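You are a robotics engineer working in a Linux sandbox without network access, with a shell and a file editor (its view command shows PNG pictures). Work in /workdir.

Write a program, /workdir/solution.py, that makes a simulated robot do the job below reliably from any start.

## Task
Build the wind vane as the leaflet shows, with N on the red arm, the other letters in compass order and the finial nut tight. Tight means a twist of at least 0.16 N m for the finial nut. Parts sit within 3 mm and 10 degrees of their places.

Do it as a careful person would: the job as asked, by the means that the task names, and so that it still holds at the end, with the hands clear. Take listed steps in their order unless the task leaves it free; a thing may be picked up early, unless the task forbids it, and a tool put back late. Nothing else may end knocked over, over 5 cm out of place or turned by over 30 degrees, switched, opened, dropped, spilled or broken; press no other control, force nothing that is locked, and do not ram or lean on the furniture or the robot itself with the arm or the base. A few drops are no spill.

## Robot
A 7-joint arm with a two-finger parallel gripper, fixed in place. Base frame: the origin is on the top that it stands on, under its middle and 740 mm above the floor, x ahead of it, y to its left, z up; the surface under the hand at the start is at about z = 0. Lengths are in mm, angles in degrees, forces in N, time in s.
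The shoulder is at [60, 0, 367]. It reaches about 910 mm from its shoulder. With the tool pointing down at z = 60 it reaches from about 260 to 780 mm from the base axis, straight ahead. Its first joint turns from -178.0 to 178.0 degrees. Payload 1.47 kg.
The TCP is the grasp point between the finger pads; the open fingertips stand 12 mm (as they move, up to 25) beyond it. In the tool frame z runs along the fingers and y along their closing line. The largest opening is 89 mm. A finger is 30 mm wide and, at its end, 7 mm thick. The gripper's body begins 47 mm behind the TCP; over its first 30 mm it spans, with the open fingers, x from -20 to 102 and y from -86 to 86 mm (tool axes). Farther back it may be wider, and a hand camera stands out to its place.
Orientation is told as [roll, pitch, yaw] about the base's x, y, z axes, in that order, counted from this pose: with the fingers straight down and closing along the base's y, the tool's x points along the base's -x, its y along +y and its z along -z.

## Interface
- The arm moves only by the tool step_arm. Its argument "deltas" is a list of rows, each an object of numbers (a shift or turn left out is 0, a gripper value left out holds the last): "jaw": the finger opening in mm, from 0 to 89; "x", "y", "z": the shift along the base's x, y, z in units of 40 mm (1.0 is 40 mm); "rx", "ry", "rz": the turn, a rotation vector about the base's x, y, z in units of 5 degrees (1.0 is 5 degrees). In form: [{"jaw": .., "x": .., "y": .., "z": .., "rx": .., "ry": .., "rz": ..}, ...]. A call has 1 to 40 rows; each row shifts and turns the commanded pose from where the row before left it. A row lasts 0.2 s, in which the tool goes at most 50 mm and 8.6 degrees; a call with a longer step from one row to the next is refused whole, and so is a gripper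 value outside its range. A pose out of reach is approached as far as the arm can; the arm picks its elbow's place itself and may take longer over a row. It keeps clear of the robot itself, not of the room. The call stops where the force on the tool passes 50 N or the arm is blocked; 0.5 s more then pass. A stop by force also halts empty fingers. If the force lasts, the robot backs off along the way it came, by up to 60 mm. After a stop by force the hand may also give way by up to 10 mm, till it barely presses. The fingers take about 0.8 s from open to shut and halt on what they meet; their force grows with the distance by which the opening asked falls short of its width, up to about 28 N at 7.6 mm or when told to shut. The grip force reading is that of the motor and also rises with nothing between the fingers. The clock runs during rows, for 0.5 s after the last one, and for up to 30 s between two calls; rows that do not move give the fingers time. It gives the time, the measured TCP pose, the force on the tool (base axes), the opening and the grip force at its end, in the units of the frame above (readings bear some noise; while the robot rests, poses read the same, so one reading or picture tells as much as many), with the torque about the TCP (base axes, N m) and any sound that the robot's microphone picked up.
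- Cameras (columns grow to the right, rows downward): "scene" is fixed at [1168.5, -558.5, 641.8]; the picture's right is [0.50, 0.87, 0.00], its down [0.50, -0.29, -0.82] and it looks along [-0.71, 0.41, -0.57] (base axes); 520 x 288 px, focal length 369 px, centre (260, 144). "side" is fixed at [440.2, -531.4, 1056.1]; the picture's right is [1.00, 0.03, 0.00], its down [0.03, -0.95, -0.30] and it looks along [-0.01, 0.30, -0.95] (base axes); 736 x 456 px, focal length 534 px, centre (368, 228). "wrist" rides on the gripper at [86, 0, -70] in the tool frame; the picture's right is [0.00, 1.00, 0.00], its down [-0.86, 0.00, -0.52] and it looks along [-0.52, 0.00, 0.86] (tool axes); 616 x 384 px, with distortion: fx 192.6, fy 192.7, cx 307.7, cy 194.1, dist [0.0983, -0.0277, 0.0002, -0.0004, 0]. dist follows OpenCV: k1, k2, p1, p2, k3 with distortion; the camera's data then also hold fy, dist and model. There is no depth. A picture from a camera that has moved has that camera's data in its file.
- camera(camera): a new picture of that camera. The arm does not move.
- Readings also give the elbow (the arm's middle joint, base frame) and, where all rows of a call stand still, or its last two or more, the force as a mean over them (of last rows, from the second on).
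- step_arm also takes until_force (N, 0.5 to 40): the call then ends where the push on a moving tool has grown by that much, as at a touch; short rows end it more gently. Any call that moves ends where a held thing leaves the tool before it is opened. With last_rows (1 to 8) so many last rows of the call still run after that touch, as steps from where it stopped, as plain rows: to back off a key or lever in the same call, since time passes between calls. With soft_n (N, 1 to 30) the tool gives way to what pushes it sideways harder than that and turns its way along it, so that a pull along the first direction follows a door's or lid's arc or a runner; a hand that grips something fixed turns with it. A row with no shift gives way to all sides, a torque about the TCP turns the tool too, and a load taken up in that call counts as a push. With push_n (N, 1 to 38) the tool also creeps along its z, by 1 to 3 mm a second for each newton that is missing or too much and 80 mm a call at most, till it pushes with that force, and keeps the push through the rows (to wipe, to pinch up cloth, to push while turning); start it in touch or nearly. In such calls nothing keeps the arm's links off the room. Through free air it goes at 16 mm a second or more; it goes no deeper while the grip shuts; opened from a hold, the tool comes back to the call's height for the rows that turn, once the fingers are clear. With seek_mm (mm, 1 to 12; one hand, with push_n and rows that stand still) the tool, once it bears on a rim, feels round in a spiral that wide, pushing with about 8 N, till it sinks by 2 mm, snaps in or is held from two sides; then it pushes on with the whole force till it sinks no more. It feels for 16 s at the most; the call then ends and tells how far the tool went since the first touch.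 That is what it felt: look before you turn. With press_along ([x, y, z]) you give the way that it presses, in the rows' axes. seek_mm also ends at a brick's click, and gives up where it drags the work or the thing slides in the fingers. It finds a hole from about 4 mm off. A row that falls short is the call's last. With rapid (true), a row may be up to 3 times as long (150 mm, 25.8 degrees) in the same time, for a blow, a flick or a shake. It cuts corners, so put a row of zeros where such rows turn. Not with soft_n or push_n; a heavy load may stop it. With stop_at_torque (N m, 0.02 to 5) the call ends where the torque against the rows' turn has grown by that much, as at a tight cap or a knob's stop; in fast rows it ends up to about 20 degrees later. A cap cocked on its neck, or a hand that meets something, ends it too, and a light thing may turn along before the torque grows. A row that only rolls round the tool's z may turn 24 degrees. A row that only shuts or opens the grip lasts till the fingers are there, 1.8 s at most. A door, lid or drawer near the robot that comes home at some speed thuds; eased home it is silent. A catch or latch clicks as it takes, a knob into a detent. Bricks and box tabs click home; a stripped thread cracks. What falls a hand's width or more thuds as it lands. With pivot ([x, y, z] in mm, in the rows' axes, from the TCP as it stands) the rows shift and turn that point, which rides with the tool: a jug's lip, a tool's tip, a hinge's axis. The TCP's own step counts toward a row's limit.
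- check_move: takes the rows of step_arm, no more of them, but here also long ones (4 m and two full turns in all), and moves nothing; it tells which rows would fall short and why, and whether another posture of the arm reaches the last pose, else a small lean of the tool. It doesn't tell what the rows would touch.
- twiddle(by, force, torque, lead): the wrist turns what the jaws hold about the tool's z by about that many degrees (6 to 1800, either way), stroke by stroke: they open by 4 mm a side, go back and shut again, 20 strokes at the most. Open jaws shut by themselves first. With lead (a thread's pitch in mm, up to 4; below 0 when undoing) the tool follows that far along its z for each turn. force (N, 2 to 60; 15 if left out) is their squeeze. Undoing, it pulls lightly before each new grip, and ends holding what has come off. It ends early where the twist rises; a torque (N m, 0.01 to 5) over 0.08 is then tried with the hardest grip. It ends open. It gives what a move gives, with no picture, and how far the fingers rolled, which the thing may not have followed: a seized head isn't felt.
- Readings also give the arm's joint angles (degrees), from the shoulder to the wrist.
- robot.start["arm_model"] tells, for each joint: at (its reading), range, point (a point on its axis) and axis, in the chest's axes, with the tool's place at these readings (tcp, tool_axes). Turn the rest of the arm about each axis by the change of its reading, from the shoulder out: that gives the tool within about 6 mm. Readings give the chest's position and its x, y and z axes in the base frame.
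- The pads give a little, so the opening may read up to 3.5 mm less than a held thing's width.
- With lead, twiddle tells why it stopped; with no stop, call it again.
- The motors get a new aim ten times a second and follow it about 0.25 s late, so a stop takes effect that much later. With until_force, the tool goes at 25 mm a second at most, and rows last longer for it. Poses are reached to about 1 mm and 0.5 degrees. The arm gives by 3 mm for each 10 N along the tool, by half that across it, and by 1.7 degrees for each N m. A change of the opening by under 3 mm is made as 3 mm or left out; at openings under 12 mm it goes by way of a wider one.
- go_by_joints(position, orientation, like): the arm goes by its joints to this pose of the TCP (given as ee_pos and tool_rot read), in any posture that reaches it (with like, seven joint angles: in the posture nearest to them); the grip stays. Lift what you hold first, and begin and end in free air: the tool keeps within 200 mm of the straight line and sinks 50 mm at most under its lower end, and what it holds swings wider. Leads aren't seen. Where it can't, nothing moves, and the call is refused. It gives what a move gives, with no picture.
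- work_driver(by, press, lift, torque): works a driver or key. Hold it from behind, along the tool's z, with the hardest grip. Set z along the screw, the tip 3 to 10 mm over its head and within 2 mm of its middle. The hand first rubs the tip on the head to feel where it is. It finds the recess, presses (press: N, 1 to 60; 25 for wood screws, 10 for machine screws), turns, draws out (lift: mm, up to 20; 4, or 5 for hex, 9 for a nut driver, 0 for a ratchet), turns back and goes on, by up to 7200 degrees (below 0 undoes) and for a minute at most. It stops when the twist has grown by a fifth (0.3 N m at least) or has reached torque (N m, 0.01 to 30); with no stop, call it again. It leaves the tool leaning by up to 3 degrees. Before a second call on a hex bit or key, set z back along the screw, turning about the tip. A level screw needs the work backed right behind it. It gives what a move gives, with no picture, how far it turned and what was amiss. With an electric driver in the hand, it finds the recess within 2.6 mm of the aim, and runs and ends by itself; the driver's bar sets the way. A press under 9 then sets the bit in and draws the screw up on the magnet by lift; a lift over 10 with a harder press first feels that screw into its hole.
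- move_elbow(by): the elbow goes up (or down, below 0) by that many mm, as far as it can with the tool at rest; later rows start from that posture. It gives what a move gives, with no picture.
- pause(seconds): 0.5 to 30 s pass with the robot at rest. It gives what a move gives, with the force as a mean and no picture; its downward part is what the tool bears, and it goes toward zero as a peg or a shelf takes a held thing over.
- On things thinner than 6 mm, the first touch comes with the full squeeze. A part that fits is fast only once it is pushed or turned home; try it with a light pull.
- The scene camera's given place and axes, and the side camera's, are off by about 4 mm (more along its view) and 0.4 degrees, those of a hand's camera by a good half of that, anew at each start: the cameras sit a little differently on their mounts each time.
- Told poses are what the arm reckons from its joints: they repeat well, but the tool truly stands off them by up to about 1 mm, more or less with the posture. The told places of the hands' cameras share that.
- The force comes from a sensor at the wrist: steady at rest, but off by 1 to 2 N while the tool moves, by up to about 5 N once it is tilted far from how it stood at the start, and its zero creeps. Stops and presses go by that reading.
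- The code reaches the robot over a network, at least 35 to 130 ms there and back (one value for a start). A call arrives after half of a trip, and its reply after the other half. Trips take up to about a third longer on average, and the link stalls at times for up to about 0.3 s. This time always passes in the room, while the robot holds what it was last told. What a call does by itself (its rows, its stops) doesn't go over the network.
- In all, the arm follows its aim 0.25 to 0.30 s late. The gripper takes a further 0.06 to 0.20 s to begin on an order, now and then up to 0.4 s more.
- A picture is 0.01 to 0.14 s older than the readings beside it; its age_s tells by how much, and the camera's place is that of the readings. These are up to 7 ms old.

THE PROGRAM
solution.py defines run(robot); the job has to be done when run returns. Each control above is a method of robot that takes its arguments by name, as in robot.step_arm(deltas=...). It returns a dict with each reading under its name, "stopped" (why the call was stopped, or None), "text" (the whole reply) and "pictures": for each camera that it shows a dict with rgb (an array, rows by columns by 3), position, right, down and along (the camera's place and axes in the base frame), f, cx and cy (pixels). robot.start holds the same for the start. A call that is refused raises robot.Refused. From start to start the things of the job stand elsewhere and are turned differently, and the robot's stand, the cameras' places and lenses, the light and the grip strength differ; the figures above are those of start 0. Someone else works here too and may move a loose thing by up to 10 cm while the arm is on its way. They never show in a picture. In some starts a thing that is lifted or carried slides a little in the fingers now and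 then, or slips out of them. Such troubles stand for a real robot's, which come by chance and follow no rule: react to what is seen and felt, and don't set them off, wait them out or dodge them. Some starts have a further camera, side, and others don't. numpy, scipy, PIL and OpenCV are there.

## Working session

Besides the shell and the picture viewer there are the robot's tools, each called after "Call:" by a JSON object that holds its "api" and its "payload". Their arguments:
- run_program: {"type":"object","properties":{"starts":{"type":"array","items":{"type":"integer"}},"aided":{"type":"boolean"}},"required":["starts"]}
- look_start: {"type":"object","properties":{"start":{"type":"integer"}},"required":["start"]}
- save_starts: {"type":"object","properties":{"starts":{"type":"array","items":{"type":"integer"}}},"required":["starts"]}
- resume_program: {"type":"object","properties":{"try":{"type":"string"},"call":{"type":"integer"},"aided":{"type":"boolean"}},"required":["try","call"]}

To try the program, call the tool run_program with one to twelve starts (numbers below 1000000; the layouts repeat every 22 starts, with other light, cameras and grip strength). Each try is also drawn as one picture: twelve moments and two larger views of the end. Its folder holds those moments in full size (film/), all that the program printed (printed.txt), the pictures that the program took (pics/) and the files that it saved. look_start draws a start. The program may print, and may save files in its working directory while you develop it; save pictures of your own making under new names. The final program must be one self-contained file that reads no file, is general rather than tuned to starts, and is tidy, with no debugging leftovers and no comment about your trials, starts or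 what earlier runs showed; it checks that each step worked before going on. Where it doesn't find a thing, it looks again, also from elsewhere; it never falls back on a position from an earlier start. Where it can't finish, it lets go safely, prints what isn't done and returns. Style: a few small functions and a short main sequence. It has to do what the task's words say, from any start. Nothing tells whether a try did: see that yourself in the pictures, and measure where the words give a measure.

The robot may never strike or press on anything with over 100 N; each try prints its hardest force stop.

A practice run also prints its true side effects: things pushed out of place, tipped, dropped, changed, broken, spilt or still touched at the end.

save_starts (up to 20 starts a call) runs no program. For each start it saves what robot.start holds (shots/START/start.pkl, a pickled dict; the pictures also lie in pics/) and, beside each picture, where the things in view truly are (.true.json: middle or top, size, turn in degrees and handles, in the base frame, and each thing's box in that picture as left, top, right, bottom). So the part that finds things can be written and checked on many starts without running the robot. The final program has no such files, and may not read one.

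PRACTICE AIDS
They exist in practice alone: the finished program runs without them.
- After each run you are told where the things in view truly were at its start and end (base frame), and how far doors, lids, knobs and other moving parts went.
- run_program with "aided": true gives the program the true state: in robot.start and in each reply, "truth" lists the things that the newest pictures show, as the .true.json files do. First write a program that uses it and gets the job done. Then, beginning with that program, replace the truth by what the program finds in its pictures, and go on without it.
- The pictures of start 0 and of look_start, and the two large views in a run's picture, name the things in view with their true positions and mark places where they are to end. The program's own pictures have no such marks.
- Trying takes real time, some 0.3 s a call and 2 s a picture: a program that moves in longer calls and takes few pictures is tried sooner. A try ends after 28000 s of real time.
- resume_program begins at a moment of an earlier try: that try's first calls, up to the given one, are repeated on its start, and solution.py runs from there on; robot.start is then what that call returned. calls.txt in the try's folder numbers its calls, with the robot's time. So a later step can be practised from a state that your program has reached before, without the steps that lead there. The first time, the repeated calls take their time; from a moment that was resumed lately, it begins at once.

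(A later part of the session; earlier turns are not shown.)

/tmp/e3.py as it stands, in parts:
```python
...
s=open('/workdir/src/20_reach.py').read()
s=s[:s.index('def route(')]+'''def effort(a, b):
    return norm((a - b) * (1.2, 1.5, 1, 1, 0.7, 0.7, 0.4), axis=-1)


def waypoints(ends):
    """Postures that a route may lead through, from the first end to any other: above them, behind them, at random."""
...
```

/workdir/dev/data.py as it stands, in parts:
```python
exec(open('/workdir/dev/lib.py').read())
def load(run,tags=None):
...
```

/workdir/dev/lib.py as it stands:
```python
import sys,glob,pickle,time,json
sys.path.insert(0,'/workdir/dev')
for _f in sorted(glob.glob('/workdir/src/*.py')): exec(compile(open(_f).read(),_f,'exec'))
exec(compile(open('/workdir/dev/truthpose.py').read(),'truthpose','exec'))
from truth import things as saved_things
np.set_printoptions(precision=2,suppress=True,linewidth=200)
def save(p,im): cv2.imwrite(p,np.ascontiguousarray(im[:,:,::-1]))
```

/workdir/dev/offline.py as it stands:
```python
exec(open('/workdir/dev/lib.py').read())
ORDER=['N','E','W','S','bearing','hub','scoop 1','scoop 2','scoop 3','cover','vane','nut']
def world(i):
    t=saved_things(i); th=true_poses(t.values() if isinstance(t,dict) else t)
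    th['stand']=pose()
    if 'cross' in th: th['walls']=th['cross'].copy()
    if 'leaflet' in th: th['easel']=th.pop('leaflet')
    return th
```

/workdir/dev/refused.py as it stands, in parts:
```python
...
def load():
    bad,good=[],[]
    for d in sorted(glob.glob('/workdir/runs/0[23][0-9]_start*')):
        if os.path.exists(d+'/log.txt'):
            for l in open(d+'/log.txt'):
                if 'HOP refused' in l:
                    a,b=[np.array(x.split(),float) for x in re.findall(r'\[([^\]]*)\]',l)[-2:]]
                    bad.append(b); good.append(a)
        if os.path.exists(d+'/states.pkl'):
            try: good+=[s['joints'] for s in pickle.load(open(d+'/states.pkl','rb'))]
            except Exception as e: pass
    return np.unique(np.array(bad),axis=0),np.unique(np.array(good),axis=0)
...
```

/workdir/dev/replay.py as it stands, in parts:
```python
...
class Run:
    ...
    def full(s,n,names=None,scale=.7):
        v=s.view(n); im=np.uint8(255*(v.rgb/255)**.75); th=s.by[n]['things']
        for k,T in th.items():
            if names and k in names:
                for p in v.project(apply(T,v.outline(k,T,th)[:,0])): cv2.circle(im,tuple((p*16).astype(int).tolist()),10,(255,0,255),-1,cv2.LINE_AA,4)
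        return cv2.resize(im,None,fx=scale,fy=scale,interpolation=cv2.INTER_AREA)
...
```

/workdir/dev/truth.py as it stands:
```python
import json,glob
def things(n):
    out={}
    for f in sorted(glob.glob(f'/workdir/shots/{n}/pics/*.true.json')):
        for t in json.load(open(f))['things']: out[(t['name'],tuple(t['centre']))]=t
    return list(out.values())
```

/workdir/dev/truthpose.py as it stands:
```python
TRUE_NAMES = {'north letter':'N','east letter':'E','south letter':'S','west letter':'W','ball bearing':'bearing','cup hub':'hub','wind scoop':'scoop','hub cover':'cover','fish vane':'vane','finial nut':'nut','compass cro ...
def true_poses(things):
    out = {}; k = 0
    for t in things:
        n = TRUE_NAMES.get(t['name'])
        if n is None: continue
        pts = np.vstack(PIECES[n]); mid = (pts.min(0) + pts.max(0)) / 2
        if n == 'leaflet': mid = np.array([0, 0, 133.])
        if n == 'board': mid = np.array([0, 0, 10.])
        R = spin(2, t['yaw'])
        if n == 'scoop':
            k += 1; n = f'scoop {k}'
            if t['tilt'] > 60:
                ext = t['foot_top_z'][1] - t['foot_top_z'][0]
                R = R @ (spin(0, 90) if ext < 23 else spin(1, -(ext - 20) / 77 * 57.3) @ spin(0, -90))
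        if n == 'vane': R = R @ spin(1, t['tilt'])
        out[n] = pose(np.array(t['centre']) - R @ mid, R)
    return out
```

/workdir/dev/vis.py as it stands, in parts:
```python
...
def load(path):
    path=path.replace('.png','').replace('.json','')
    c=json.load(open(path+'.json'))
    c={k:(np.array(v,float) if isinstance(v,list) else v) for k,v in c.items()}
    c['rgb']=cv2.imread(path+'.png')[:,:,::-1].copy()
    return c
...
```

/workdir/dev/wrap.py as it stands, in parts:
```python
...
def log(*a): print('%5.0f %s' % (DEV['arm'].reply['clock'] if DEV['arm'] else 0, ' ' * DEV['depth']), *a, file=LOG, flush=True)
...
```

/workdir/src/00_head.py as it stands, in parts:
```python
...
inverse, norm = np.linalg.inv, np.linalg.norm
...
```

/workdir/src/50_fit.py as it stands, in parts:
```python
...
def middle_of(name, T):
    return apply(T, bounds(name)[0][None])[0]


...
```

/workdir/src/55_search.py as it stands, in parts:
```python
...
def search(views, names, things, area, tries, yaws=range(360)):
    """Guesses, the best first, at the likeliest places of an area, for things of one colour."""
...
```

Call:
{"api": "run_program", "payload": {"starts": [115,116,117,118,119,120,122,123,124,125,126,127], "aided": true}}

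```text
start 115: the program ran to its end; ended at 1885 s after 1034 calls; force stops 0; side effects: none; picture: runs/041_start115/film.png
truly, at the start (base frame, mm): north letter middle [25.0, -222.0, 27.0], turned -62.0 degrees; east letter middle [83.0, -278.0, 27.0], turned 91.0 degrees; south letter middle [120.0, -173.0, 27.0], turned 109.0 degrees; west letter middle [95.0, -327.0, 27.0], turned -10.0 degrees; ball bearing middle [261.0, -62.0, 5.0], turned 100.0 degrees; cup hub middle [113.0, -393.0, 11.0], turned 10.0 degrees; wind scoop middle [660.0, -101.0, 9.0], turned -60.0 degrees; wind scoop middle [592.0, -268.0, 21.0], turned 80.0 degrees; wind scoop middle [632.0, -396.0, 9.0], turned -44.0 degrees; hub cover middle [752.0, -44.0, 15.0], turned 125.0 degrees; fish vane middle [320.0, -379.0, 32.0], turned -175.0 degrees; finial nut middle [509.0, -295.0, 14.0], turned -148.0 degrees; vane rest middle [356.0, -381.0, 12.0], turned -3.0 degrees; compass cross middle [350.0, -215.0, 73.0], turned 0.0 degrees; cup board middle [614.0, -277.0, 10.0], turned -5.0 degrees
truly, at the end (base frame, mm): north letter middle [348.0, -108.0, 41.0], turned 0.0 degrees; east letter middle [453.0, -214.0, 41.0], turned 2.0 degrees; south letter middle [348.0, -319.0, 41.0], turned 1.0 degrees; west letter middle [243.0, -213.0, 41.0], turned -180.0 degrees; ball bearing middle [348.0, -213.0, 55.0], turned -56.0 degrees; cup hub middle [348.0, -213.0, 71.0], turned -2.0 degrees; wind scoop middle [389.0, -189.0, 85.0], turned 27.0 degrees; wind scoop middle [347.0, -262.0, 85.0], turned -93.0 degrees; wind scoop middle [306.0, -189.0, 85.0], turned 147.0 degrees; hub cover middle [348.0, -214.0, 97.0], turned -60.0 degrees; fish vane middle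 [337.0, -213.0, 132.0], turned 0.0 degrees; finial nut middle [348.0, -213.0, 148.0], turned 96.0 degrees; compass cross middle [348.0, -213.0, 73.0], turned 0.0 degrees; vane rest middle [356.0, -381.0, 12.0], turned -3.0 degrees; cup board middle [614.0, -277.0, 10.0], turned -5.0 degrees
W: it slipped out
bearing: the jaws missed it
bearing: it is not where it was
The wind vane is built.

start 116: the program ran to its end; ended at 1635 s after 936 calls; force stops 0; side effects: none; picture: runs/041_start116/film.png
truly, at the start (base frame, mm): north letter middle [46.0, -178.0, 27.0], turned -127.0 degrees; east letter middle [189.0, -40.0, 27.0], turned -161.0 degrees; south letter middle [192.0, -377.0, 27.0], turned -49.0 degrees; west letter middle [259.0, 65.0, 27.0], turned 51.0 degrees; ball bearing middle [488.0, -129.0, 5.0], turned -50.0 degrees; cup hub middle [403.0, -41.0, 11.0], turned 58.0 degrees; wind scoop middle [573.0, -427.0, 9.0], turned 43.0 degrees; wind scoop middle [652.0, -416.0, 9.0], turned 106.0 degrees; wind scoop middle [446.0, -359.0, 14.0], turned 121.0 degrees; hub cover middle [730.0, -331.0, 15.0], turned -134.0 degrees; fish vane middle [355.0, -445.0, 20.0], turned 124.0 degrees; finial nut middle [614.0, -348.0, 14.0], turned 87.0 degrees; compass cross middle [343.0, -223.0, 73.0], turned -45.0 degrees; leaflet middle [619.0, -29.0, 133.0], turned -49.0 degrees; cup board middle [488.0, -413.0, 10.0], turned -45.0 degrees; vane rest middle [223.0, -343.0, 12.0], turned -45.0 degrees
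truly, at the end (base frame, mm): north letter middle [414.0, -147.0, 41.0], turned -45.0 degrees; east letter middle [415.0, -296.0, 41.0], turned -45.0 degrees; south letter middle [266.0, -296.0, 41.0], turned -45.0 degrees; west letter middle [267.0, -148.0, 41.0], turned -45.0 degrees; cup hub middle [340.0, -222.0, 71.0], turned 74.0 degrees; wind scoop middle [327.0, -176.0, 85.0], turned 104.0 degrees; wind scoop middle [387.0, -234.0, 85.0], turned -16.0 degrees; wind scoop middle [307.0, -257.0, 85.0], turned -136.0 degrees; hub cover middle [341.0, -222.0, 97.0], turned 2.0 degrees; fish vane middle [332.0, -214.0, 132.0], turned -45.0 degrees; finial nut middle [340.0, -222.0, 148.0], turned 115.0 degrees; compass cross middle [340.0, -222.0, 73.0], turned -45.0 degrees; vane rest middle [223.0, -343.0, 12.0], turned -45.0 degrees; cup board middle [488.0, -413.0, 10.0], turned -45.0 degrees; leaflet middle [619.0, -29.0, 133.0], turned -49.0 degrees
The wind vane is built.

start 117: the program ran to its end; ended at 1597 s after 900 calls; force stops 0; side effects: none; picture: runs/041_start117/film.png
truly, at the start (base frame, mm): north letter middle [255.0, 147.0, 27.0], turned -179.0 degrees; east letter middle [376.0, 298.0, 27.0], turned -79.0 degrees; south letter middle [452.0, -27.0, 27.0], turned -43.0 degrees; west letter middle [404.0, -86.0, 27.0], turned -59.0 degrees; ball bearing middle [316.0, 101.0, 5.0], turned 65.0 degrees; cup hub middle [291.0, -44.0, 11.0], turned 121.0 degrees; wind scoop middle [598.0, 444.0, 9.0], turned 59.0 degrees; wind scoop middle [655.0, 388.0, 14.0], turned 61.0 degrees; wind scoop middle [695.0, 138.0, 9.0], turned 129.0 degrees; hub cover middle [541.0, 601.0, 15.0], turned -54.0 degrees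; fish vane middle [585.0, 52.0, 32.0], turned 45.0 degrees; finial nut middle [550.0, 464.0, 14.0], turned -75.0 degrees; vane rest middle [584.0, 52.0, 12.0], turned 45.0 degrees; compass cross middle [470.0, 166.0, 73.0], turned 45.0 degrees
truly, at the end (base frame, mm): north letter middle [395.0, 241.0, 41.0], turned 45.0 degrees; east letter middle [544.0, 241.0, 41.0], turned 45.0 degrees; south letter middle [543.0, 92.0, 41.0], turned 45.0 degrees; west letter middle [395.0, 92.0, 41.0], turned 44.0 degrees; ball bearing middle [469.0, 166.0, 55.0], turned 48.0 degrees; cup hub middle [469.0, 166.0, 71.0], turned -77.0 degrees; wind scoop middle [503.0, 132.0, 85.0], turned -47.0 degrees; wind scoop middle [422.0, 153.0, 85.0], turned -167.0 degrees; wind scoop middle [481.0, 213.0, 85.0], turned 73.0 degrees; hub cover middle [469.0, 166.0, 97.0], turned 122.0 degrees; fish vane middle [461.0, 159.0, 132.0], turned 45.0 degrees; finial nut middle [469.0, 166.0, 148.0], turned -136.0 degrees; compass cross middle [469.0, 166.0, 73.0], turned 45.0 degrees; vane rest middle [584.0, 52.0, 12.0], turned 45.0 degrees; cup board middle [656.0, 302.0, 10.0], turned 40.0 degrees; leaflet middle [232.0, 400.0, 133.0], turned 37.0 degrees
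scoop 2: the jaws missed it
scoop 2: it is not where it was
The wind vane is built.

start 118: the program ran to its end; ended at 1852 s after 1075 calls; force stops 0; side effects: none; picture: runs/041_start118/film.png
truly, at the start (base frame, mm): north letter middle [279.0, 96.0, 27.0], turned 9.0 degrees; east letter middle [242.0, 272.0, 27.0], turned -63.0 degrees; south letter middle [168.0, -52.0, 27.0], turned 31.0 degrees; west letter middle [291.0, 20.0, 27.0], turned -153.0 degrees; ball bearing middle [347.0, -88.0, 5.0], turned -25.0 degrees; cup hub middle [191.0, 23.0, 11.0], turned 17.0 degrees; wind scoop middle [665.0, 193.0, 9.0], turned 164.0 degrees; wind scoop middle [729.0, 410.0, 9.0], turned -44.0 degrees; wind scoop middle [550.0, 614.0, 9.0], turned 19.0 degrees; hub cover middle [464.0, 452.0, 15.0], turned -38.0 degrees; fish vane middle [547.0, 40.0, 32.0], turned 45.0 degrees; finial nut middle [563.0, 440.0, 14.0], turned -123.0 degrees; compass cross middle [435.0, 202.0, 73.0], turned 45.0 degrees; vane rest middle [547.0, 40.0, 12.0], turned 45.0 degrees; cup board middle [639.0, 325.0, 10.0], turned 43.0 degrees
truly, at the end (base frame, mm): north letter middle [358.0, 274.0, 41.0], turned 44.0 degrees; east letter middle [507.0, 274.0, 41.0], turned 45.0 degrees; south letter middle [507.0, 125.0, 41.0], turned 46.0 degrees; west letter middle [358.0, 126.0, 41.0], turned -136.0 degrees; ball bearing middle [432.0, 200.0, 55.0], turned 59.0 degrees; cup hub middle [432.0, 200.0, 71.0], turned -77.0 degrees; wind scoop middle [386.0, 187.0, 85.0], turned -167.0 degrees; wind scoop middle [467.0, 166.0, 85.0], turned -47.0 degrees; wind scoop middle [445.0, 246.0, 86.0], turned 73.0 degrees; hub cover middle [432.0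, 200.0, 97.0], turned -1.0 degrees; fish vane middle [424.0, 192.0, 132.0], turned 45.0 degrees; finial nut middle [432.0, 200.0, 148.0], turned -5.0 degrees; compass cross middle [432.0, 200.0, 73.0], turned 45.0 degrees; vane rest middle [547.0, 40.0, 12.0], turned 45.0 degrees; cup board middle [639.0, 325.0, 10.0], turned 43.0 degrees; leaflet middle [190.0, 444.0, 133.0], turned 40.0 degrees
W: the held thing left the tool; the commanded pose is now the measured one
The wind vane is built.

start 119: the program ran to its end; ended at 376 s after 229 calls; force stops 0; side effects: wv w on the floor; picture: runs/041_start119/film.png
truly, at the start (base frame, mm): north letter middle [698.0, -198.0, 27.0], turned -180.0 degrees; east letter middle [722.0, 114.0, 27.0], turned -134.0 degrees; south letter middle [549.0, 189.0, 27.0], turned -7.0 degrees; west letter middle [808.0, -60.0, 27.0], turned 177.0 degrees; ball bearing middle [557.0, -218.0, 5.0], turned -27.0 degrees; cup hub middle [837.0, -208.0, 11.0], turned 177.0 degrees; wind scoop middle [315.0, 133.0, 9.0], turned 21.0 degrees; wind scoop middle [408.0, -47.0, 9.0], turned -61.0 degrees; wind scoop middle [367.0, -152.0, 9.0], turned -29.0 degrees; hub cover middle [217.0, -159.0, 15.0], turned -65.0 degrees; fish vane middle [560.0, 141.0, 32.0], turned -179.0 degrees; finial nut middle [486.0, -218.0, 14.0], turned 118.0 degrees; leaflet middle [576.0, -373.0, 133.0], turned 175.0 degrees; compass cross middle [550.0, -35.0, 73.0], turned -180.0 degrees; cup board middle [305.0, -15.0, 10.0], turned 180.0 degrees
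truly, at the end (base frame, mm): north letter middle [550.0, -140.0, 41.0], turned 180.0 degrees; east letter middle [445.0, -35.0, 41.0], turned 180.0 degrees; south letter middle [549.0, 189.0, 27.0], turned -7.0 degrees; west letter middle [856.0, -426.0, -733.0], turned -149.0 degrees; ball bearing middle [557.0, -218.0, 5.0], turned -27.0 degrees; cup hub middle [837.0, -208.0, 11.0], turned 177.0 degrees; wind scoop middle [315.0, 133.0, 9.0], turned 21.0 degrees; wind scoop middle [408.0, -47.0, 9.0], turned -61.0 degrees; wind scoop middle [367.0, -152.0, 9.0], turned -29.0 degrees; hub cover middle [217.0, -159.0, 15.0], turned -65.0 degrees; fish vane middle [560.0, 141.0, 32.0], turned -179.0 degrees; finial nut middle [486.0, -218.0, 14.0], turned 118.0 degrees; cup board middle [305.0, -15.0, 10.0], turned 180.0 degrees; vane rest middle [561.0, 141.0, 12.0], turned -179.0 degrees; compass cross middle [550.0, -35.0, 73.0], turned -180.0 degrees
W: the held thing left the tool; the commanded pose is now the measured one
W: the camera cannot get there
W: the camera cannot get there
W: the camera cannot get there
W: the camera cannot get there
W: the camera cannot get there
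W: the camera cannot get there
W: the camera cannot get there
W: the camera cannot get there
W: the camera cannot get there
W: the camera cannot get there
W: the camera cannot get there
W: the camera cannot get there
W: the camera cannot get there
W: the camera cannot get there
Not done: W, S, bearing, hub, scoop 1, scoop 2, scoop 3, cover, vane, nut

start 120: the program ran to its end; ended at 1722 s after 967 calls; force stops 0; side effects: none; picture: runs/041_start120/film.png
truly, at the start (base frame, mm): north letter middle [255.0, 88.0, 27.0], turned 129.0 degrees; east letter middle [225.0, -198.0, 27.0], turned -131.0 degrees; south letter middle [328.0, -178.0, 27.0], turned -84.0 degrees; west letter middle [267.0, -102.0, 27.0], turned -2.0 degrees; ball bearing middle [368.0, 292.0, 5.0], turned -109.0 degrees; cup hub middle [423.0, -139.0, 11.0], turned 134.0 degrees; wind scoop middle [541.0, 257.0, 12.0], turned -62.0 degrees; wind scoop middle [614.0, 145.0, 9.0], turned 139.0 degrees; wind scoop middle [576.0, 515.0, 9.0], turned 10.0 degrees; hub cover middle [493.0, 400.0, 15.0], turned 86.0 degrees; fish vane middle [544.0, -9.0, 32.0], turned 35.0 degrees; finial nut middle [743.0, 359.0, 14.0], turned 60.0 degrees; leaflet middle [250.0, 431.0, 133.0], turned 38.0 degrees; compass cross middle [435.0, 131.0, 73.0], turned 45.0 degrees; cup board middle [596.0, 291.0, 10.0], turned 39.0 degrees
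truly, at the end (base frame, mm): north letter middle [360.0, 204.0, 41.0], turned 46.0 degrees; east letter middle [508.0, 204.0, 41.0], turned 46.0 degrees; south letter middle [508.0, 57.0, 41.0], turned 45.0 degrees; west letter middle [360.0, 56.0, 41.0], turned 45.0 degrees; ball bearing middle [434.0, 130.0, 55.0], turned 159.0 degrees; cup hub middle [434.0, 130.0, 71.0], turned 161.0 degrees; wind scoop middle [386.0, 119.0, 85.0], turned -169.0 degrees; wind scoop middle [467.0, 95.0, 85.0], turned -49.0 degrees; wind scoop middle [447.0, 177.0, 85.0], turned 71.0 degrees; hub cover middle [434.0, 130.0, 97.0], turned 104.0 degrees; fish vane middle [426.0, 122.0, 132.0], turned 45.0 degrees; finial nut middle [434.0, 130.0, 148.0], turned 4.0 degrees; compass cross middle [434.0, 130.0, 73.0], turned 45.0 degrees; vane rest middle [543.0, -10.0, 12.0], turned 35.0 degrees; cup board middle [596.0, 291.0, 10.0], turned 39.0 degrees
hub: it is not where it was
The wind vane is built.

start 122: the program ran to its end; ended at 1489 s after 833 calls; force stops 0; side effects: none; picture: runs/041_start122/film.png
truly, at the start (base frame, mm): north letter middle [753.0, -241.0, 27.0], turned -87.0 degrees; east letter middle [492.0, 80.0, 27.0], turned 176.0 degrees; south letter middle [743.0, -135.0, 27.0], turned -66.0 degrees; west letter middle [751.0, -86.0, 27.0], turned -22.0 degrees; ball bearing middle [619.0, -313.0, 5.0], turned 109.0 degrees; cup hub middle [876.0, -157.0, 11.0], turned 147.0 degrees; wind scoop middle [200.0, -231.0, 9.0], turned -43.0 degrees; wind scoop middle [366.0, -93.0, 9.0], turned 90.0 degrees; wind scoop middle [305.0, -72.0, 21.0], turned -83.0 degrees; hub cover middle [222.0, -393.0, 15.0], turned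 132.0 degrees; fish vane middle [778.0, 52.0, 20.0], turned 8.0 degrees; finial nut middle [377.0, 10.0, 14.0], turned 68.0 degrees; vane rest middle [550.0, 35.0, 12.0], turned 180.0 degrees; compass cross middle [550.0, -135.0, 73.0], turned -180.0 degrees; cup board middle [295.0, -128.0, 10.0], turned -179.0 degrees
truly, at the end (base frame, mm): north letter middle [550.0, -240.0, 41.0], turned 179.0 degrees; east letter middle [445.0, -135.0, 41.0], turned 180.0 degrees; south letter middle [550.0, -30.0, 41.0], turned 179.0 degrees; west letter middle [654.0, -135.0, 41.0], turned 0.0 degrees; ball bearing middle [550.0, -135.0, 55.0], turned 58.0 degrees; cup hub middle [549.0, -135.0, 71.0], turned 58.0 degrees; wind scoop middle [591.0, -160.0, 85.0], turned -33.0 degrees; wind scoop middle [507.0, -159.0, 85.0], turned -153.0 degrees; wind scoop middle [549.0, -87.0, 85.0], turned 88.0 degrees; hub cover middle [550.0, -135.0, 97.0], turned -172.0 degrees; fish vane middle [560.0, -135.0, 132.0], turned -180.0 degrees; finial nut middle [549.0, -135.0, 148.0], turned -148.0 degrees; compass cross middle [549.0, -135.0, 73.0], turned 180.0 degrees; vane rest middle [550.0, 35.0, 12.0], turned 180.0 degrees; leaflet middle [573.0, -466.0, 133.0], turned 174.0 degrees; cup board middle [295.0, -128.0, 10.0], turned -179.0 degrees
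The wind vane is built.

start 123: the program ran to its end; ended at 1690 s after 970 calls; force stops 0; side effects: none; picture: runs/041_start123/film.png
truly, at the start (base frame, mm): north letter middle [734.0, -12.0, 27.0], turned 42.0 degrees; east letter middle [783.0, 346.0, 27.0], turned 156.0 degrees; south letter middle [737.0, 106.0, 27.0], turned -86.0 degrees; west letter middle [558.0, 390.0, 27.0], turned 0.0 degrees; ball bearing middle [709.0, 282.0, 5.0], turned -66.0 degrees; cup hub middle [782.0, 245.0, 11.0], turned 128.0 degrees; wind scoop middle [366.0, 230.0, 14.0], turned 12.0 degrees; wind scoop middle [556.0, 19.0, 9.0], turned 26.0 degrees; wind scoop middle [257.0, -68.0, 9.0], turned -127.0 degrees; hub cover middle [379.0, 45.0, 15.0], turned 82.0 degrees; fish vane middle [550.0, 333.0, 32.0], turned -175.0 degrees; finial nut middle [173.0, 50.0, 14.0], turned 179.0 degrees; cup board middle [305.0, 185.0, 10.0], turned -180.0 degrees; vane rest middle [551.0, 333.0, 12.0], turned -175.0 degrees; compass cross middle [550.0, 165.0, 73.0], turned 180.0 degrees
truly, at the end (base frame, mm): north letter middle [549.0, 60.0, 41.0], turned -179.0 degrees; east letter middle [443.0, 164.0, 41.0], turned -179.0 degrees; south letter middle [548.0, 269.0, 41.0], turned 180.0 degrees; west letter middle [653.0, 165.0, 41.0], turned 0.0 degrees; ball bearing middle [548.0, 164.0, 55.0], turned -60.0 degrees; cup hub middle [548.0, 164.0, 71.0], turned -65.0 degrees; wind scoop middle [551.0, 212.0, 87.0], turned 85.0 degrees; wind scoop middle [505.0, 142.0, 86.0], turned -155.0 degrees; wind scoop middle [589.0, 138.0, 84.0], turned -35.0 degrees; hub cover middle [548.0, 164.0, 97.0], turned -1.0 degrees; fish vane middle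 [559.0, 164.0, 132.0], turned -180.0 degrees; finial nut middle [548.0, 164.0, 148.0], turned 53.0 degrees; compass cross middle [548.0, 164.0, 73.0], turned -180.0 degrees; vane rest middle [551.0, 334.0, 12.0], turned -175.0 degrees; leaflet middle [571.0, -186.0, 133.0], turned -180.0 degrees; cup board middle [305.0, 185.0, 10.0], turned -180.0 degrees
bearing: it does not sit on its seat
hub: it is not where it was
The wind vane is built.

start 124: the program ran to its end; ended at 1543 s after 888 calls; force stops 0; side effects: none; picture: runs/041_start124/film.png
truly, at the start (base frame, mm): north letter middle [892.0, 46.0, 27.0], turned -133.0 degrees; east letter middle [803.0, -110.0, 27.0], turned 113.0 degrees; south letter middle [583.0, -235.0, 27.0], turned -26.0 degrees; west letter middle [724.0, 95.0, 27.0], turned -174.0 degrees; ball bearing middle [777.0, 98.0, 5.0], turned -109.0 degrees; cup hub middle [722.0, -164.0, 11.0], turned -167.0 degrees; wind scoop middle [283.0, 91.0, 9.0], turned 33.0 degrees; wind scoop middle [272.0, 12.0, 17.0], turned -22.0 degrees; wind scoop middle [353.0, -214.0, 9.0], turned 142.0 degrees; hub cover middle [233.0, -203.0, 15.0], turned 68.0 degrees; fish vane middle [425.0, 135.0, 32.0], turned 0.0 degrees; finial nut middle [323.0, -332.0, 14.0], turned 158.0 degrees; leaflet middle [667.0, -375.0, 133.0], turned -178.0 degrees; compass cross middle [550.0, -35.0, 73.0], turned -180.0 degrees; cup board middle [308.0, -30.0, 10.0], turned 148.0 degrees; vane rest middle [512.0, 155.0, 12.0], turned -178.0 degrees
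truly, at the end (base frame, mm): north letter middle [550.0, -140.0, 41.0], turned -179.0 degrees; east letter middle [445.0, -35.0, 41.0], turned -180.0 degrees; south letter middle [550.0, 70.0, 41.0], turned -180.0 degrees; west letter middle [655.0, -35.0, 41.0], turned -180.0 degrees; ball bearing middle [550.0, -35.0, 55.0], turned 21.0 degrees; cup hub middle [550.0, -35.0, 71.0], turned 56.0 degrees; wind scoop middle [591.0, -60.0, 85.0], turned -34.0 degrees; wind scoop middle [551.0, 14.0, 85.0], turned 86.0 degrees; wind scoop middle [507.0, -57.0, 85.0], turned -154.0 degrees; hub cover middle [550.0, -35.0, 97.0], turned 15.0 degrees; fish vane middle [561.0, -35.0, 132.0], turned 179.0 degrees; finial nut middle [550.0, -35.0, 148.0], turned 103.0 degrees; compass cross middle [550.0, -35.0, 73.0], turned 180.0 degrees; vane rest middle [512.0, 155.0, 12.0], turned -178.0 degrees; leaflet middle [667.0, -375.0, 133.0], turned -178.0 degrees; cup board middle [310.0, -32.0, 10.0], turned 147.0 degrees
The wind vane is built.

start 125: the program ran to its end; ended at 1588 s after 880 calls; force stops 0; side effects: none; picture: runs/041_start125/film.png
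truly, at the start (base frame, mm): north letter middle [722.0, 157.0, 27.0], turned 32.0 degrees; east letter middle [810.0, 28.0, 27.0], turned 148.0 degrees; south letter middle [890.0, 109.0, 27.0], turned 169.0 degrees; west letter middle [753.0, -2.0, 27.0], turned 87.0 degrees; ball bearing middle [673.0, -214.0, 5.0], turned -153.0 degrees; cup hub middle [850.0, -115.0, 11.0], turned -158.0 degrees; wind scoop middle [291.0, 122.0, 9.0], turned -139.0 degrees; wind scoop middle [371.0, 152.0, 9.0], turned 76.0 degrees; wind scoop middle [293.0, -28.0, 21.0], turned 81.0 degrees; hub cover middle [238.0, -277.0, 15.0], turned -27.0 degrees; fish vane middle [543.0, 133.0, 32.0], turned 176.0 degrees; finial nut middle [431.0, -218.0, 14.0], turned -52.0 degrees; vane rest middle [544.0, 133.0, 12.0], turned 176.0 degrees
truly, at the end (base frame, mm): north letter middle [548.0, -140.0, 41.0], turned 180.0 degrees; east letter middle [444.0, -35.0, 41.0], turned 178.0 degrees; south letter middle [549.0, 69.0, 41.0], turned -180.0 degrees; west letter middle [653.0, -35.0, 41.0], turned 0.0 degrees; ball bearing middle [549.0, -35.0, 55.0], turned -65.0 degrees; cup hub middle [549.0, -35.0, 71.0], turned 175.0 degrees; wind scoop middle [589.0, -61.0, 85.0], turned -35.0 degrees; wind scoop middle [506.0, -56.0, 85.0], turned -156.0 degrees; wind scoop middle [551.0, 13.0, 85.0], turned 85.0 degrees; hub cover middle [549.0, -35.0, 97.0], turned 58.0 degrees; fish vane middle [559.0, -35.0, 132.0], turned 180.0 degrees; finial nut middle [549.0, -35.0, 148.0], turned -5.0 degrees; compass cross middle [549.0, -35.0, 73.0], turned 180.0 degrees; leaflet middle [643.0, -372.0, 133.0], turned -178.0 degrees; vane rest middle [544.0, 133.0, 12.0], turned 176.0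 degrees; cup board middle [333.0, -68.0, 10.0], turned -175.0 degrees
The wind vane is built.

start 126: the program ran to its end; ended at 1745 s after 985 calls; force stops 0; side effects: none; picture: runs/041_start126/film.png
truly, at the start (base frame, mm): north letter middle [349.0, 48.0, 27.0], turned 52.0 degrees; east letter middle [203.0, -34.0, 27.0], turned -136.0 degrees; south letter middle [283.0, 91.0, 27.0], turned -3.0 degrees; west letter middle [348.0, -34.0, 27.0], turned 127.0 degrees; ball bearing middle [394.0, 341.0, 5.0], turned -82.0 degrees; cup hub middle [177.0, 108.0, 11.0], turned 36.0 degrees; wind scoop middle [732.0, 240.0, 21.0], turned -142.0 degrees; wind scoop middle [741.0, 397.0, 10.0], turned 135.0 degrees; wind scoop middle [568.0, 562.0, 9.0], turned 76.0 degrees; hub cover middle [463.0, 507.0, 15.0], turned -127.0 degrees; fish vane middle [585.0, 37.0, 32.0], turned 50.0 degrees; finial nut middle [469.0, 417.0, 14.0], turned 161.0 degrees; leaflet middle [241.0, 368.0, 133.0], turned 53.0 degrees
truly, at the end (base frame, mm): north letter middle [396.0, 240.0, 41.0], turned 46.0 degrees; east letter middle [544.0, 241.0, 41.0], turned 45.0 degrees; south letter middle [544.0, 92.0, 41.0], turned 46.0 degrees; west letter middle [396.0, 92.0, 41.0], turned -136.0 degrees; ball bearing middle [470.0, 166.0, 55.0], turned 132.0 degrees; cup hub middle [470.0, 167.0, 71.0], turned -74.0 degrees; wind scoop middle [480.0, 214.0, 85.0], turned 76.0 degrees; wind scoop middle [506.0, 134.0, 85.0], turned -44.0 degrees; wind scoop middle [424.0, 152.0, 85.0], turned -164.0 degrees; hub cover middle [470.0, 166.0, 97.0], turned 87.0 degrees; fish vane middle [462.0, 158.0, 132.0], turned 45.0 degrees; finial nut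 middle [470.0, 166.0, 148.0], turned -78.0 degrees; compass cross middle [470.0, 166.0, 73.0], turned 45.0 degrees; vane rest middle [585.0, 37.0, 12.0], turned 50.0 degrees; cup board middle [717.0, 278.0, 10.0], turned 35.0 degrees; leaflet middle [241.0, 368.0, 133.0], turned 53.0 degrees
nut: it is not where it was
nut: it is not where it was
The wind vane is built.

start 127: the program ran to its end; ended at 1686 s after 911 calls; force stops 0; side effects: none; picture: runs/041_start127/film.png
truly, at the start (base frame, mm): north letter middle [293.0, 37.0, 27.0], turned -72.0 degrees; east letter middle [368.0, -33.0, 27.0], turned -103.0 degrees; south letter middle [203.0, -69.0, 27.0], turned 19.0 degrees; west letter middle [269.0, 258.0, 27.0], turned 16.0 degrees; ball bearing middle [248.0, -39.0, 5.0], turned -16.0 degrees; cup hub middle [220.0, 79.0, 11.0], turned 170.0 degrees; wind scoop middle [574.0, 280.0, 29.0], turned 71.0 degrees; wind scoop middle [645.0, 132.0, 9.0], turned -179.0 degrees; wind scoop middle [601.0, 486.0, 9.0], turned -5.0 degrees; hub cover middle [356.0, 556.0, 15.0], turned 117.0 degrees; fish vane middle [514.0, 36.0, 32.0], turned 48.0 degrees; finial nut middle [514.0, 455.0, 14.0], turned 85.0 degrees; compass cross middle [399.0, 166.0, 73.0], turned 45.0 degrees; vane rest middle [513.0, 36.0, 12.0], turned 48.0 degrees; cup board middle [569.0, 300.0, 10.0], turned 58.0 degrees; leaflet middle [151.0, 415.0, 133.0], turned 46.0 degrees
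truly, at the end (base frame, mm): north letter middle [325.0, 240.0, 41.0], turned 45.0 degrees; east letter middle [473.0, 240.0, 41.0], turned 44.0 degrees; south letter middle [473.0, 92.0, 41.0], turned 44.0 degrees; west letter middle [325.0, 92.0, 41.0], turned 45.0 degrees; ball bearing middle [399.0, 166.0, 55.0], turned 0.0 degrees; cup hub middle [399.0, 167.0, 71.0], turned -79.0 degrees; wind scoop middle [352.0, 155.0, 85.0], turned -168.0 degrees; wind scoop middle [433.0, 132.0, 85.0], turned -49.0 degrees; wind scoop middle [413.0, 213.0, 85.0], turned 71.0 degrees; hub cover middle [399.0, 166.0, 97.0], turned 176.0 degrees; fish vane middle [391.0, 158.0, 132.0], turned 45.0 degrees; finial nut middle [399.0, 166.0, 148.0], turned -106.0 degrees; compass cross middle [399.0, 166.0, 73.0], turned 45.0 degrees; vane rest middle [513.0, 36.0, 12.0], turned 48.0 degrees; cup board middle [569.0, 300.0, 10.0], turned 58.0 degrees; leaflet middle [151.0, 415.0, 133.0], turned 46.0 degrees
bearing: it is not where it was
The wind vane is built.
```

```bash
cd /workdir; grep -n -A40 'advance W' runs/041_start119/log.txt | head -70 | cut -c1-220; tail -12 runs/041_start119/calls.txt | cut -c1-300
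```

```text
99:  272  advance W
100-  272   inspect W
101-  289    -> look views[36, 37, 38] 1s
102-  289    -> search W 1.01 err[-0.2 -0.9  0.3][   0.    0. -180.] W 1.01 err[-0.2 -0.9  0.3][ 0. -0.  0.] S 0.65 err[ 258.9 -249.7   -0.5][  -0.   -0. -176.] 0s
103-  289   direct_plan W
104-  289   -> direct_plan Plan(Hold(w5 c1 skew0) lean 10 at [656.  -35.1  14.7] up [ 0. -0.  1.]) 1s
105-  289   grip W Hold(w5 c1 skew0)
106-  294    fit W [39] share 0.66 moved [0.  0.  0.1] [-0.2 -0.1 -0.3] err[-0.1 -0.8  0.5][ -0.   0. 180.]
107-  299    shut 5.1 F [0.  0.3 0.4] lean 10
108-  302   slide_on W Plan(Hold(w5 c1 skew0) lean 10 at [656.  -35.1  14.7] up [ 0. -0.  1.])
109-  302    carry W Plan(Hold(w5 c1 skew0) lean 10 at [656.  -35.1  14.7] up [ 0. -0.  1.]) 11.5
110-  305      STOP the held thing left the tool; the commanded pose is now the measured one [856.8 -64.3 254.7] [0.3 0.3 0.4] 0.0
111-  305     !! travel the held thing left the tool; the commanded pose is now the measured one
112-  305    !! carry the held thing left the tool; the commanded pose is now the measured one
113-  305   !! slide_on the held thing left the tool; the commanded pose is now the measured one
114-  305   let_go W Hold(w5 c1 skew0)
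115-  306    . 0.0 [857.  -64.7 255.1] F [0.4 0.3 0.2] 0.0
116-  307    . 0.0 [857.  -64.7 255.1] F [0.2 0.4 0.2] 0.0
117-  307    lose W
118-  319   -> look views[40, 41] 1s
119-  319   fit cross [40, 41] share 0.56 moved [-0.4 -0.5 -0.1] [-0.1  0.1 -0.1] err[ 0.5 -0.5  0.4][-0. -0. -0.]
120-  319  !! advance the held thing left the tool; the commanded pose is now the measured one
121:  319  advance W
122-  319   find_on_cross W
123-  334    -> look views[42, 43] 1s
124-  334    fit cross [42, 43] share 0.60 moved [-0.5  0.1  0.1] [-0.  -0.   0.1] err[-0.  -0.4  0.5][-0. -0. -0.]
125-  334   -> find_on_cross False 1s
126-  334   find_again W
127-  348    -> look views[44, 45, 46] 1s
128-  348    discovered
129-  376    -> look views[47, 48, 49, 50, 51, 52, 53, 54] 2s
130-  376    -> search W 0.55 err[229.7  -0.2 755.7][95. 52. 22.] W 0.49 err[223.6   9.1 754.3][  64. -151.   72.] W 0.37 err[224.7  -2.8 746.4][-106.   53.  135.] 2s
131-  376    discovered W err[229.7  -0.2 755.7][95. 52. 22.] |
132-  376   -> find_again True 6s
133-  376   inspect W
134-  376    !! look the camera cannot get there
135-  376   !! inspect the camera cannot get there
136-  376  !! advance the camera cannot get there
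137:  376  advance W
138-  376   inspect W
139-  376    !! look the camera cannot get there
140-  376   !! inspect the camera cannot get there
141-  376  !! advance the camera cannot get there
142:  376  advance W
143-  376   inspect W
144-  376    !! look the camera cannot get there
145-  376   !! inspect the camera cannot get there
146-  376  !! advance the camera cannot get there
147:  376  advance W
148-  376   inspect W
149-  376    !! look the camera cannot get there
150-  376   !! inspect the camera cannot get there
151-  376  !! advance the camera cannot get there
152:  376  advance W
153-  376   inspect W
154-  376    !! look the camera cannot get there
155-  376   !! inspect the camera cannot get there
156-  376  !! advance the camera cannot get there
157:  376  advance W
158-  376   inspect W
159-  376    !! look the camera cannot get there
160-  376   !! inspect the camera cannot get there
161-  376  !! advance the camera cannot get there
162:  376  advance W
163-  376   inspect W
164-  376    !! look the camera cannot get there
165-  376   !! inspect the camera cannot get there
166-  376  !! advance the camera cannot get there
167:  376  advance W
168-  376   inspect W
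218 361.3 s camera
219 364.0 s go_by_joints
220 364.1 s camera
221 365.9 s go_by_joints
222 366.1 s camera
223 368.7 s go_by_joints
224 370.4 s go_by_joints
225 370.5 s camera
226 373.2 s go_by_joints
227 373.4 s camera
228 375.6 s go_by_joints
229 375.8 s camera
```

View /workdir/runs/041_start119/film.png

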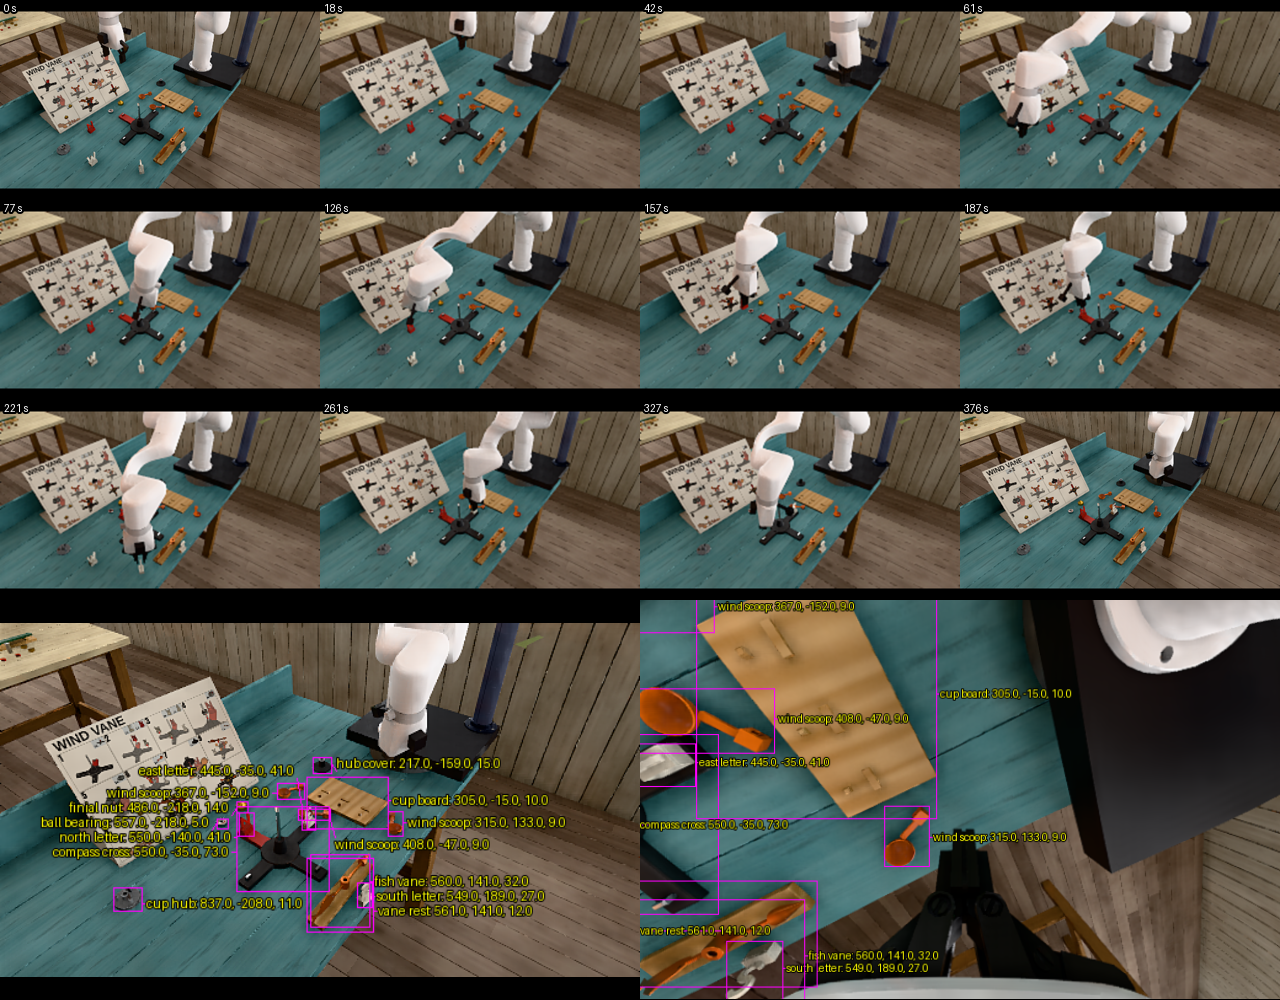

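```bash
cd /workdir; grep -H -E 'STOP the held thing' runs/0{3,4}*/log.txt | sed -E 's/STOP the held thing left the tool; the commanded pose is now the measured one//' | cut -c1-140; echo; grep -H -E '!! carry it slipped' runs/0{3,4}*/log.txt | cut -c1-100; cat dev/replay.py | head -50
```

```text
runs/032_start2/log.txt: 1485       [ 229.3 -134.   119.9] [ 1.7  0.6 -0.5] 0.0
runs/034_start52/log.txt: 1370       [724.9 385.8 132.7] [ 1.4 -1.2  0.2] 0.0
runs/034_start57/log.txt:  127       [683.   25.6 178. ] [0.2 0.  0. ] 0.0
runs/034_start61/log.txt:  376       [410.3 -29.8 168.1] [ 0.2 -0.6 -0.5] 0.0
runs/034_start61/log.txt: 1072       [624.6 258.6 203.7] [-0.9 -0.7  0.3] 0.0
runs/034_start63/log.txt: 2394       [ 214.4 -439.6  160.7] [ 4.9  2.2 -1.2] 0.0
runs/036_start67/log.txt:  738       [ 537.7 -133.3  212. ] [-0.8 -2.4  0.7] 18.7
runs/036_start67/log.txt: 1312       [ 666.6 -162.6   87.8] [-0.7  0.6 -1.3] 7.3
runs/036_start69/log.txt: 1080       [ 370.2 -124.8  141.5] [ 0.2 -0.1 -1.5] 0.0
runs/037_start67/log.txt: 1247       [ 190.6 -445.4  413.3] [ 1.4 -0.1  0.7] 0.0
runs/037_start76/log.txt:  324       [343.  -59.9 142.1] [0.1 0.2 0.3] 0.0
runs/040_start106/log.txt: 1085       [428.   62.7 184.3] [ 0.8 -0.2  0.4] 0.0
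runs/040_start109/log.txt: 1047       [664.5 397.9 201.5] [0.6 0.3 0.3] 0.0
runs/040_start109/log.txt: 1305       [566.2 307.4 189.8] [ 0.3  0.8 -3.4] 0.0
runs/040_start110/log.txt: 1998       [ 796.  -215.8  146.9] [3.3 3.6 4.2] 0.0
runs/040_start114/log.txt:  397       [597.  176.8 223.2] [-0.1 -0.6  0.1] 0.0
runs/041_start118/log.txt:  296       [345.8  43.3 136.9] [-0.1 -0.2  0.3] 0.0
runs/041_start119/log.txt:  305       [856.8 -64.3 254.7] [0.3 0.3 0.4] 0.0

runs/031_start2/log.txt:  336    !! carry it slipped out
runs/034_start44/log.txt:  133    !! carry it slipped out
runs/037_start76/log.txt: 2085    !! carry it slipped out
runs/039_start99/log.txt:  216    !! carry it slipped out
runs/040_start110/log.txt: 1899    !! carry it slipped out
runs/040_start110/log.txt: 2202    !! carry it slipped out
runs/040_start112/log.txt:  492    !! carry it slipped out
runs/041_start115/log.txt:  321    !! carry it slipped out
exec(open('/workdir/dev/data.py').read())
import os
class Run:
    def __init__(s,name):
        s.dir=f'/workdir/runs/{name}'; s.states=pickle.load(open(s.dir+'/states.pkl','rb'))
        for x in s.states:
            if 'leaflet' in x['things']: x['things']['easel']=x['things'].pop('leaflet')
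        s.by={x['n']:x for x in s.states if x['n']}
        s.files=sorted(glob.glob(s.dir+'/pics/*_wrist.json'),key=lambda f:int(os.path.basename(f).split('_')[0]))[1:]
        s.cal=Calibration(*s.states[-1]['cal']) if 'cal' in s.states[-1] else Calibration(error=s.states[-1]['error'])
    def view(s,n):
        st=s.by[n]; f=s.files[n-1]; p=json.load(open(f))
        assert norm(np.subtract(p['position'],st['position']))<.2,(p['position'],st['position'])
        p['rgb']=np.ascontiguousarray(cv2.imread(f[:-4]+'png')[:,:,::-1])
        rd=st.get('readings') or {'ee_pos':st['tool'][:3,3],'tool_rot':Rotation.from_matrix(st['tool'][:3,:3]@DOWN).as_euler('xyz',degrees=True),'joint angles':st['joints'],'gripper_width':st['opening']}
        v=View(p,rd,s.cal); v.n=n; return v
    def recal(s):
        first=[x for x in s.states if not x['n']][0]; N=max(x['n'] for x in s.states if x['n'] and x['clock']<=first['clock'])
        s.cal=Calibration()
        T,s.cal=calibrate([s.view(n) for n in range(1,N+1)],'cross',s.by[N]['things']['cross'],s.by[N]['things']); return N,T
    def truth(s,n): return true_poses(s.by[n]['truth'] or [])
    def full(s,n,names=None,scale=.7):
        v=s.view(n); im=np.uint8(255*(v.rgb/255)**.75); th=s.by[n]['things']
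        for k,T in th.items():
            if names and k in names:
                for p in v.project(apply(T,v.outline(k,T,th)[:,0])): cv2.circle(im,tuple((p*16).astype(int).tolist()),10,(255,0,255),-1,cv2.LINE_AA,4)
        return cv2.resize(im,None,fx=scale,fy=scale,interpolation=cv2.INTER_AREA)
    def at(s,clock): return [x for x in s.states if not x['n'] and x['clock']<=clock+1][-1]
```

```bash
cd /workdir; cat dev/carries.py; cat > dev/slips.py <<'EOF'
# where slipped parts came to rest, relative to the tool's place at the stop
exec(open('/workdir/dev/lib.py').read())
import re
for f in sorted(glob.glob('/workdir/runs/0[34]*/log.txt')):
    L=open(f).read().split('\n')
    for i,l in enumerate(L):
        if 'STOP the held thing' not in l and '!! carry it slipped' not in l: continue
        t=float(l.split()[0]); c=[x for x in L[:i] if ' carry ' in x and 'Plan' in x][-1]; name=c.split('carry ')[1].split(' Plan')[0]
        S=pickle.load(open(f.replace('log.txt','states.pkl'),'rb'))
        m=re.search(r'\[([^\]]*)\]',l); prev=[s for s in S if s['n'] and s['clock']<t][-1]
        at=np.array(m.group(1).split(),float) if m else prev['tool'][:3,3]
        later=[s for s in S if not s['n'] and s['clock']>t and name in s['things']]+[s for s in S if s['n'] and s['clock']>t+20 and name in s['things']]
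        later.sort(key=lambda s:s['clock'])
        p=middle_of(name,later[0]['things'][name]) if later else np.full(3,np.nan)
        print(f.split('/')[3],name,'t-carry %.0f'%(t-float(c.split()[0])),'hop ' if m else 'lift','from',prev['tool'][:2,3].round(),'at',at.round(),'rest',p.round(),'dist %.0f'%norm((p-at)[:2]))
EOF
python dev/slips.py
```

```text
exec(open('/workdir/dev/offline.py').read())
# offline: route from the end of each pick to the loft above the place
def test(th,name,p,above):
    path=pick_path(Space(without(th,name)),name,p.hold,on_top(name,th[name])); sp=Space(without(th,name))
    q,awk=Space(th).ways(*path); q=q[np.argmin(awk+RANDOM.random(len(q))*60)][None]
    for A,B in zip(path,path[1:]):
        for g in between(A,B,20,10): q=track(q,g)
    tool=p.place@p.hold.tool
    loads=[load_balls(name,inverse(tool)@shifted(p.place,-s*Z)) for s in (0,SAG)]
    t=time.time()
    try: n=route(sp,np.vstack([hand_balls(p.hold.width),*loads]),q[0],*sp.ways(*place_path(tool,above+LOFT)),50)
    except Trouble as e: return f'{name}:{e}({time.time()-t:.0f}s)'
    hops=sum(len(joint_steps(a,b,45)) for a,b in zip(n,n[1:]))
    sl=min(slack(joint_steps(a,b,45)).min() for a,b in zip(n,n[1:]))
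    return f'{name}:{hops}h/{time.time()-t:.0f}s/slack{sl:.0f}' if hops>6 or time.time()-t>4 or sl<-3 else ''
for i in range(int(sys.argv[1]),22,2):
    th=world(i); out=[]; t=time.time()
    if 'cross' not in th: continue
    for name in ORDER:
        if name not in th: continue
        for k in range(3):
            if p:=direct_plan(th,name): out.append(test(th,name,p,3 if name in('nut','bearing') else entry(name))); break
            p=staging_plan(th,name) or staging_plan(th,name,staging_plan)
            if not p: out.append(name+':NONE'); break
            out.append(test(th,name,p,0)); th[name]=p.end
        s=seats(th,name); th[name]=s[np.argmin(gap(s,p.place)[0])] if p else s[0]
    print(i,f'{time.time()-t:.0f}s',*filter(None,out),flush=True)
031_start2 S t-carry 0 lift from [ 737. -434.] at [ 737. -434.   93.] rest [ 769. -464.   26.] dist 45
032_start2 cover t-carry 3 hop  from [ 202. -131.] at [ 229. -134.  120.] rest [ 226. -137.   15.] dist 4
034_start44 N t-carry 0 lift from [263. -79.] at [263. -79.  85.] rest [242. -98.  27.] dist 29
034_start52 scoop 3 t-carry 5 hop  from [725. 381.] at [725. 386. 133.] rest [795. 399.   9.] dist 71
034_start57 N t-carry 4 hop  from [735. -12.] at [683.  26. 178.] rest [704.  86.  15.] dist 64
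034_start61 S t-carry 3 hop  from [224. -62.] at [410. -30. 168.] rest [ 375. -113.    7.] dist 91
034_start61 scoop 2 t-carry 5 hop  from [629. 104.] at [625. 259. 204.] rest [627. 367.   8.] dist 108
034_start63 scoop 1 t-carry 3 hop  from [  52. -326.] at [ 214. -440.  161.] rest [ 192. -417.    8.] dist 32
036_start67 hub t-carry 3 hop  from [794.  -6.] at [ 538. -133.  212.] rest [ 605. -156.   10.] dist 71
036_start67 hub t-carry 5 hop  from [ 568. -265.] at [ 667. -163.   88.] rest [ 661. -152.   10.] dist 12
036_start69 scoop 3 t-carry 4 hop  from [ 364. -108.] at [ 370. -125.  142.] rest [298. -59.   8.] dist 97
037_start67 scoop 1 t-carry 4 hop  from [ 121. -208.] at [ 191. -445.  413.] rest [ 206. -512.    6.] dist 68
037_start76 W t-carry 6 hop  from [ 277. -103.] at [343. -60. 142.] rest [194. -81.   7.] dist 151
037_start76 cover t-carry 0 lift from [ 397. -150.] at [ 397. -150.   81.] rest [ 389. -145.   15.] dist 9
039_start99 N t-carry 0 lift from [ 255. -152.] at [ 255. -152.   88.] rest [ 245. -128.   27.] dist 26
040_start106 scoop 1 t-carry 2 hop  from [319.  23.] at [428.  63. 184.] rest [460. 107.   7.] dist 55
040_start109 scoop 2 t-carry 5 hop  from [746. 327.] at [664. 398. 202.] rest [752. 400.   8.] dist 88
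040_start109 scoop 3 t-carry 5 hop  from [665. 204.] at [566. 307. 190.] rest [531. 364.   8.] dist 66
040_start110 nut t-carry 0 lift from [ 773. -222.] at [ 773. -222.   74.] rest [ 805. -296.   10.] dist 80
040_start110 nut t-carry 2 hop  from [ 772. -283.] at [ 796. -216.  147.] rest [ 787. -275.   10.] dist 60
040_start110 nut t-carry 0 lift from [380.  60.] at [380.  60.  75.] rest [381.  61.  14.] dist 1
040_start112 bearing t-carry 0 lift from [ 681. -439.] at [ 681. -439.   72.] rest [ 692. -445.    5.] dist 12
040_start114 bearing t-carry 2 hop  from [425. 102.] at [597. 177. 223.] rest [687. 188.   5.] dist 91
041_start115 W t-carry 0 lift from [  87. -325.] at [  87. -325.   89.] rest [ 102. -327.   27.] dist 16
041_start118 W t-carry 5 hop  from [301.  25.] at [346.  43. 137.] rest [200. -21.   6.] dist 160
041_start119 W t-carry 3 hop  from [798. -60.] at [857. -64. 255.] rest [1086. -426.   23.] dist 428
```

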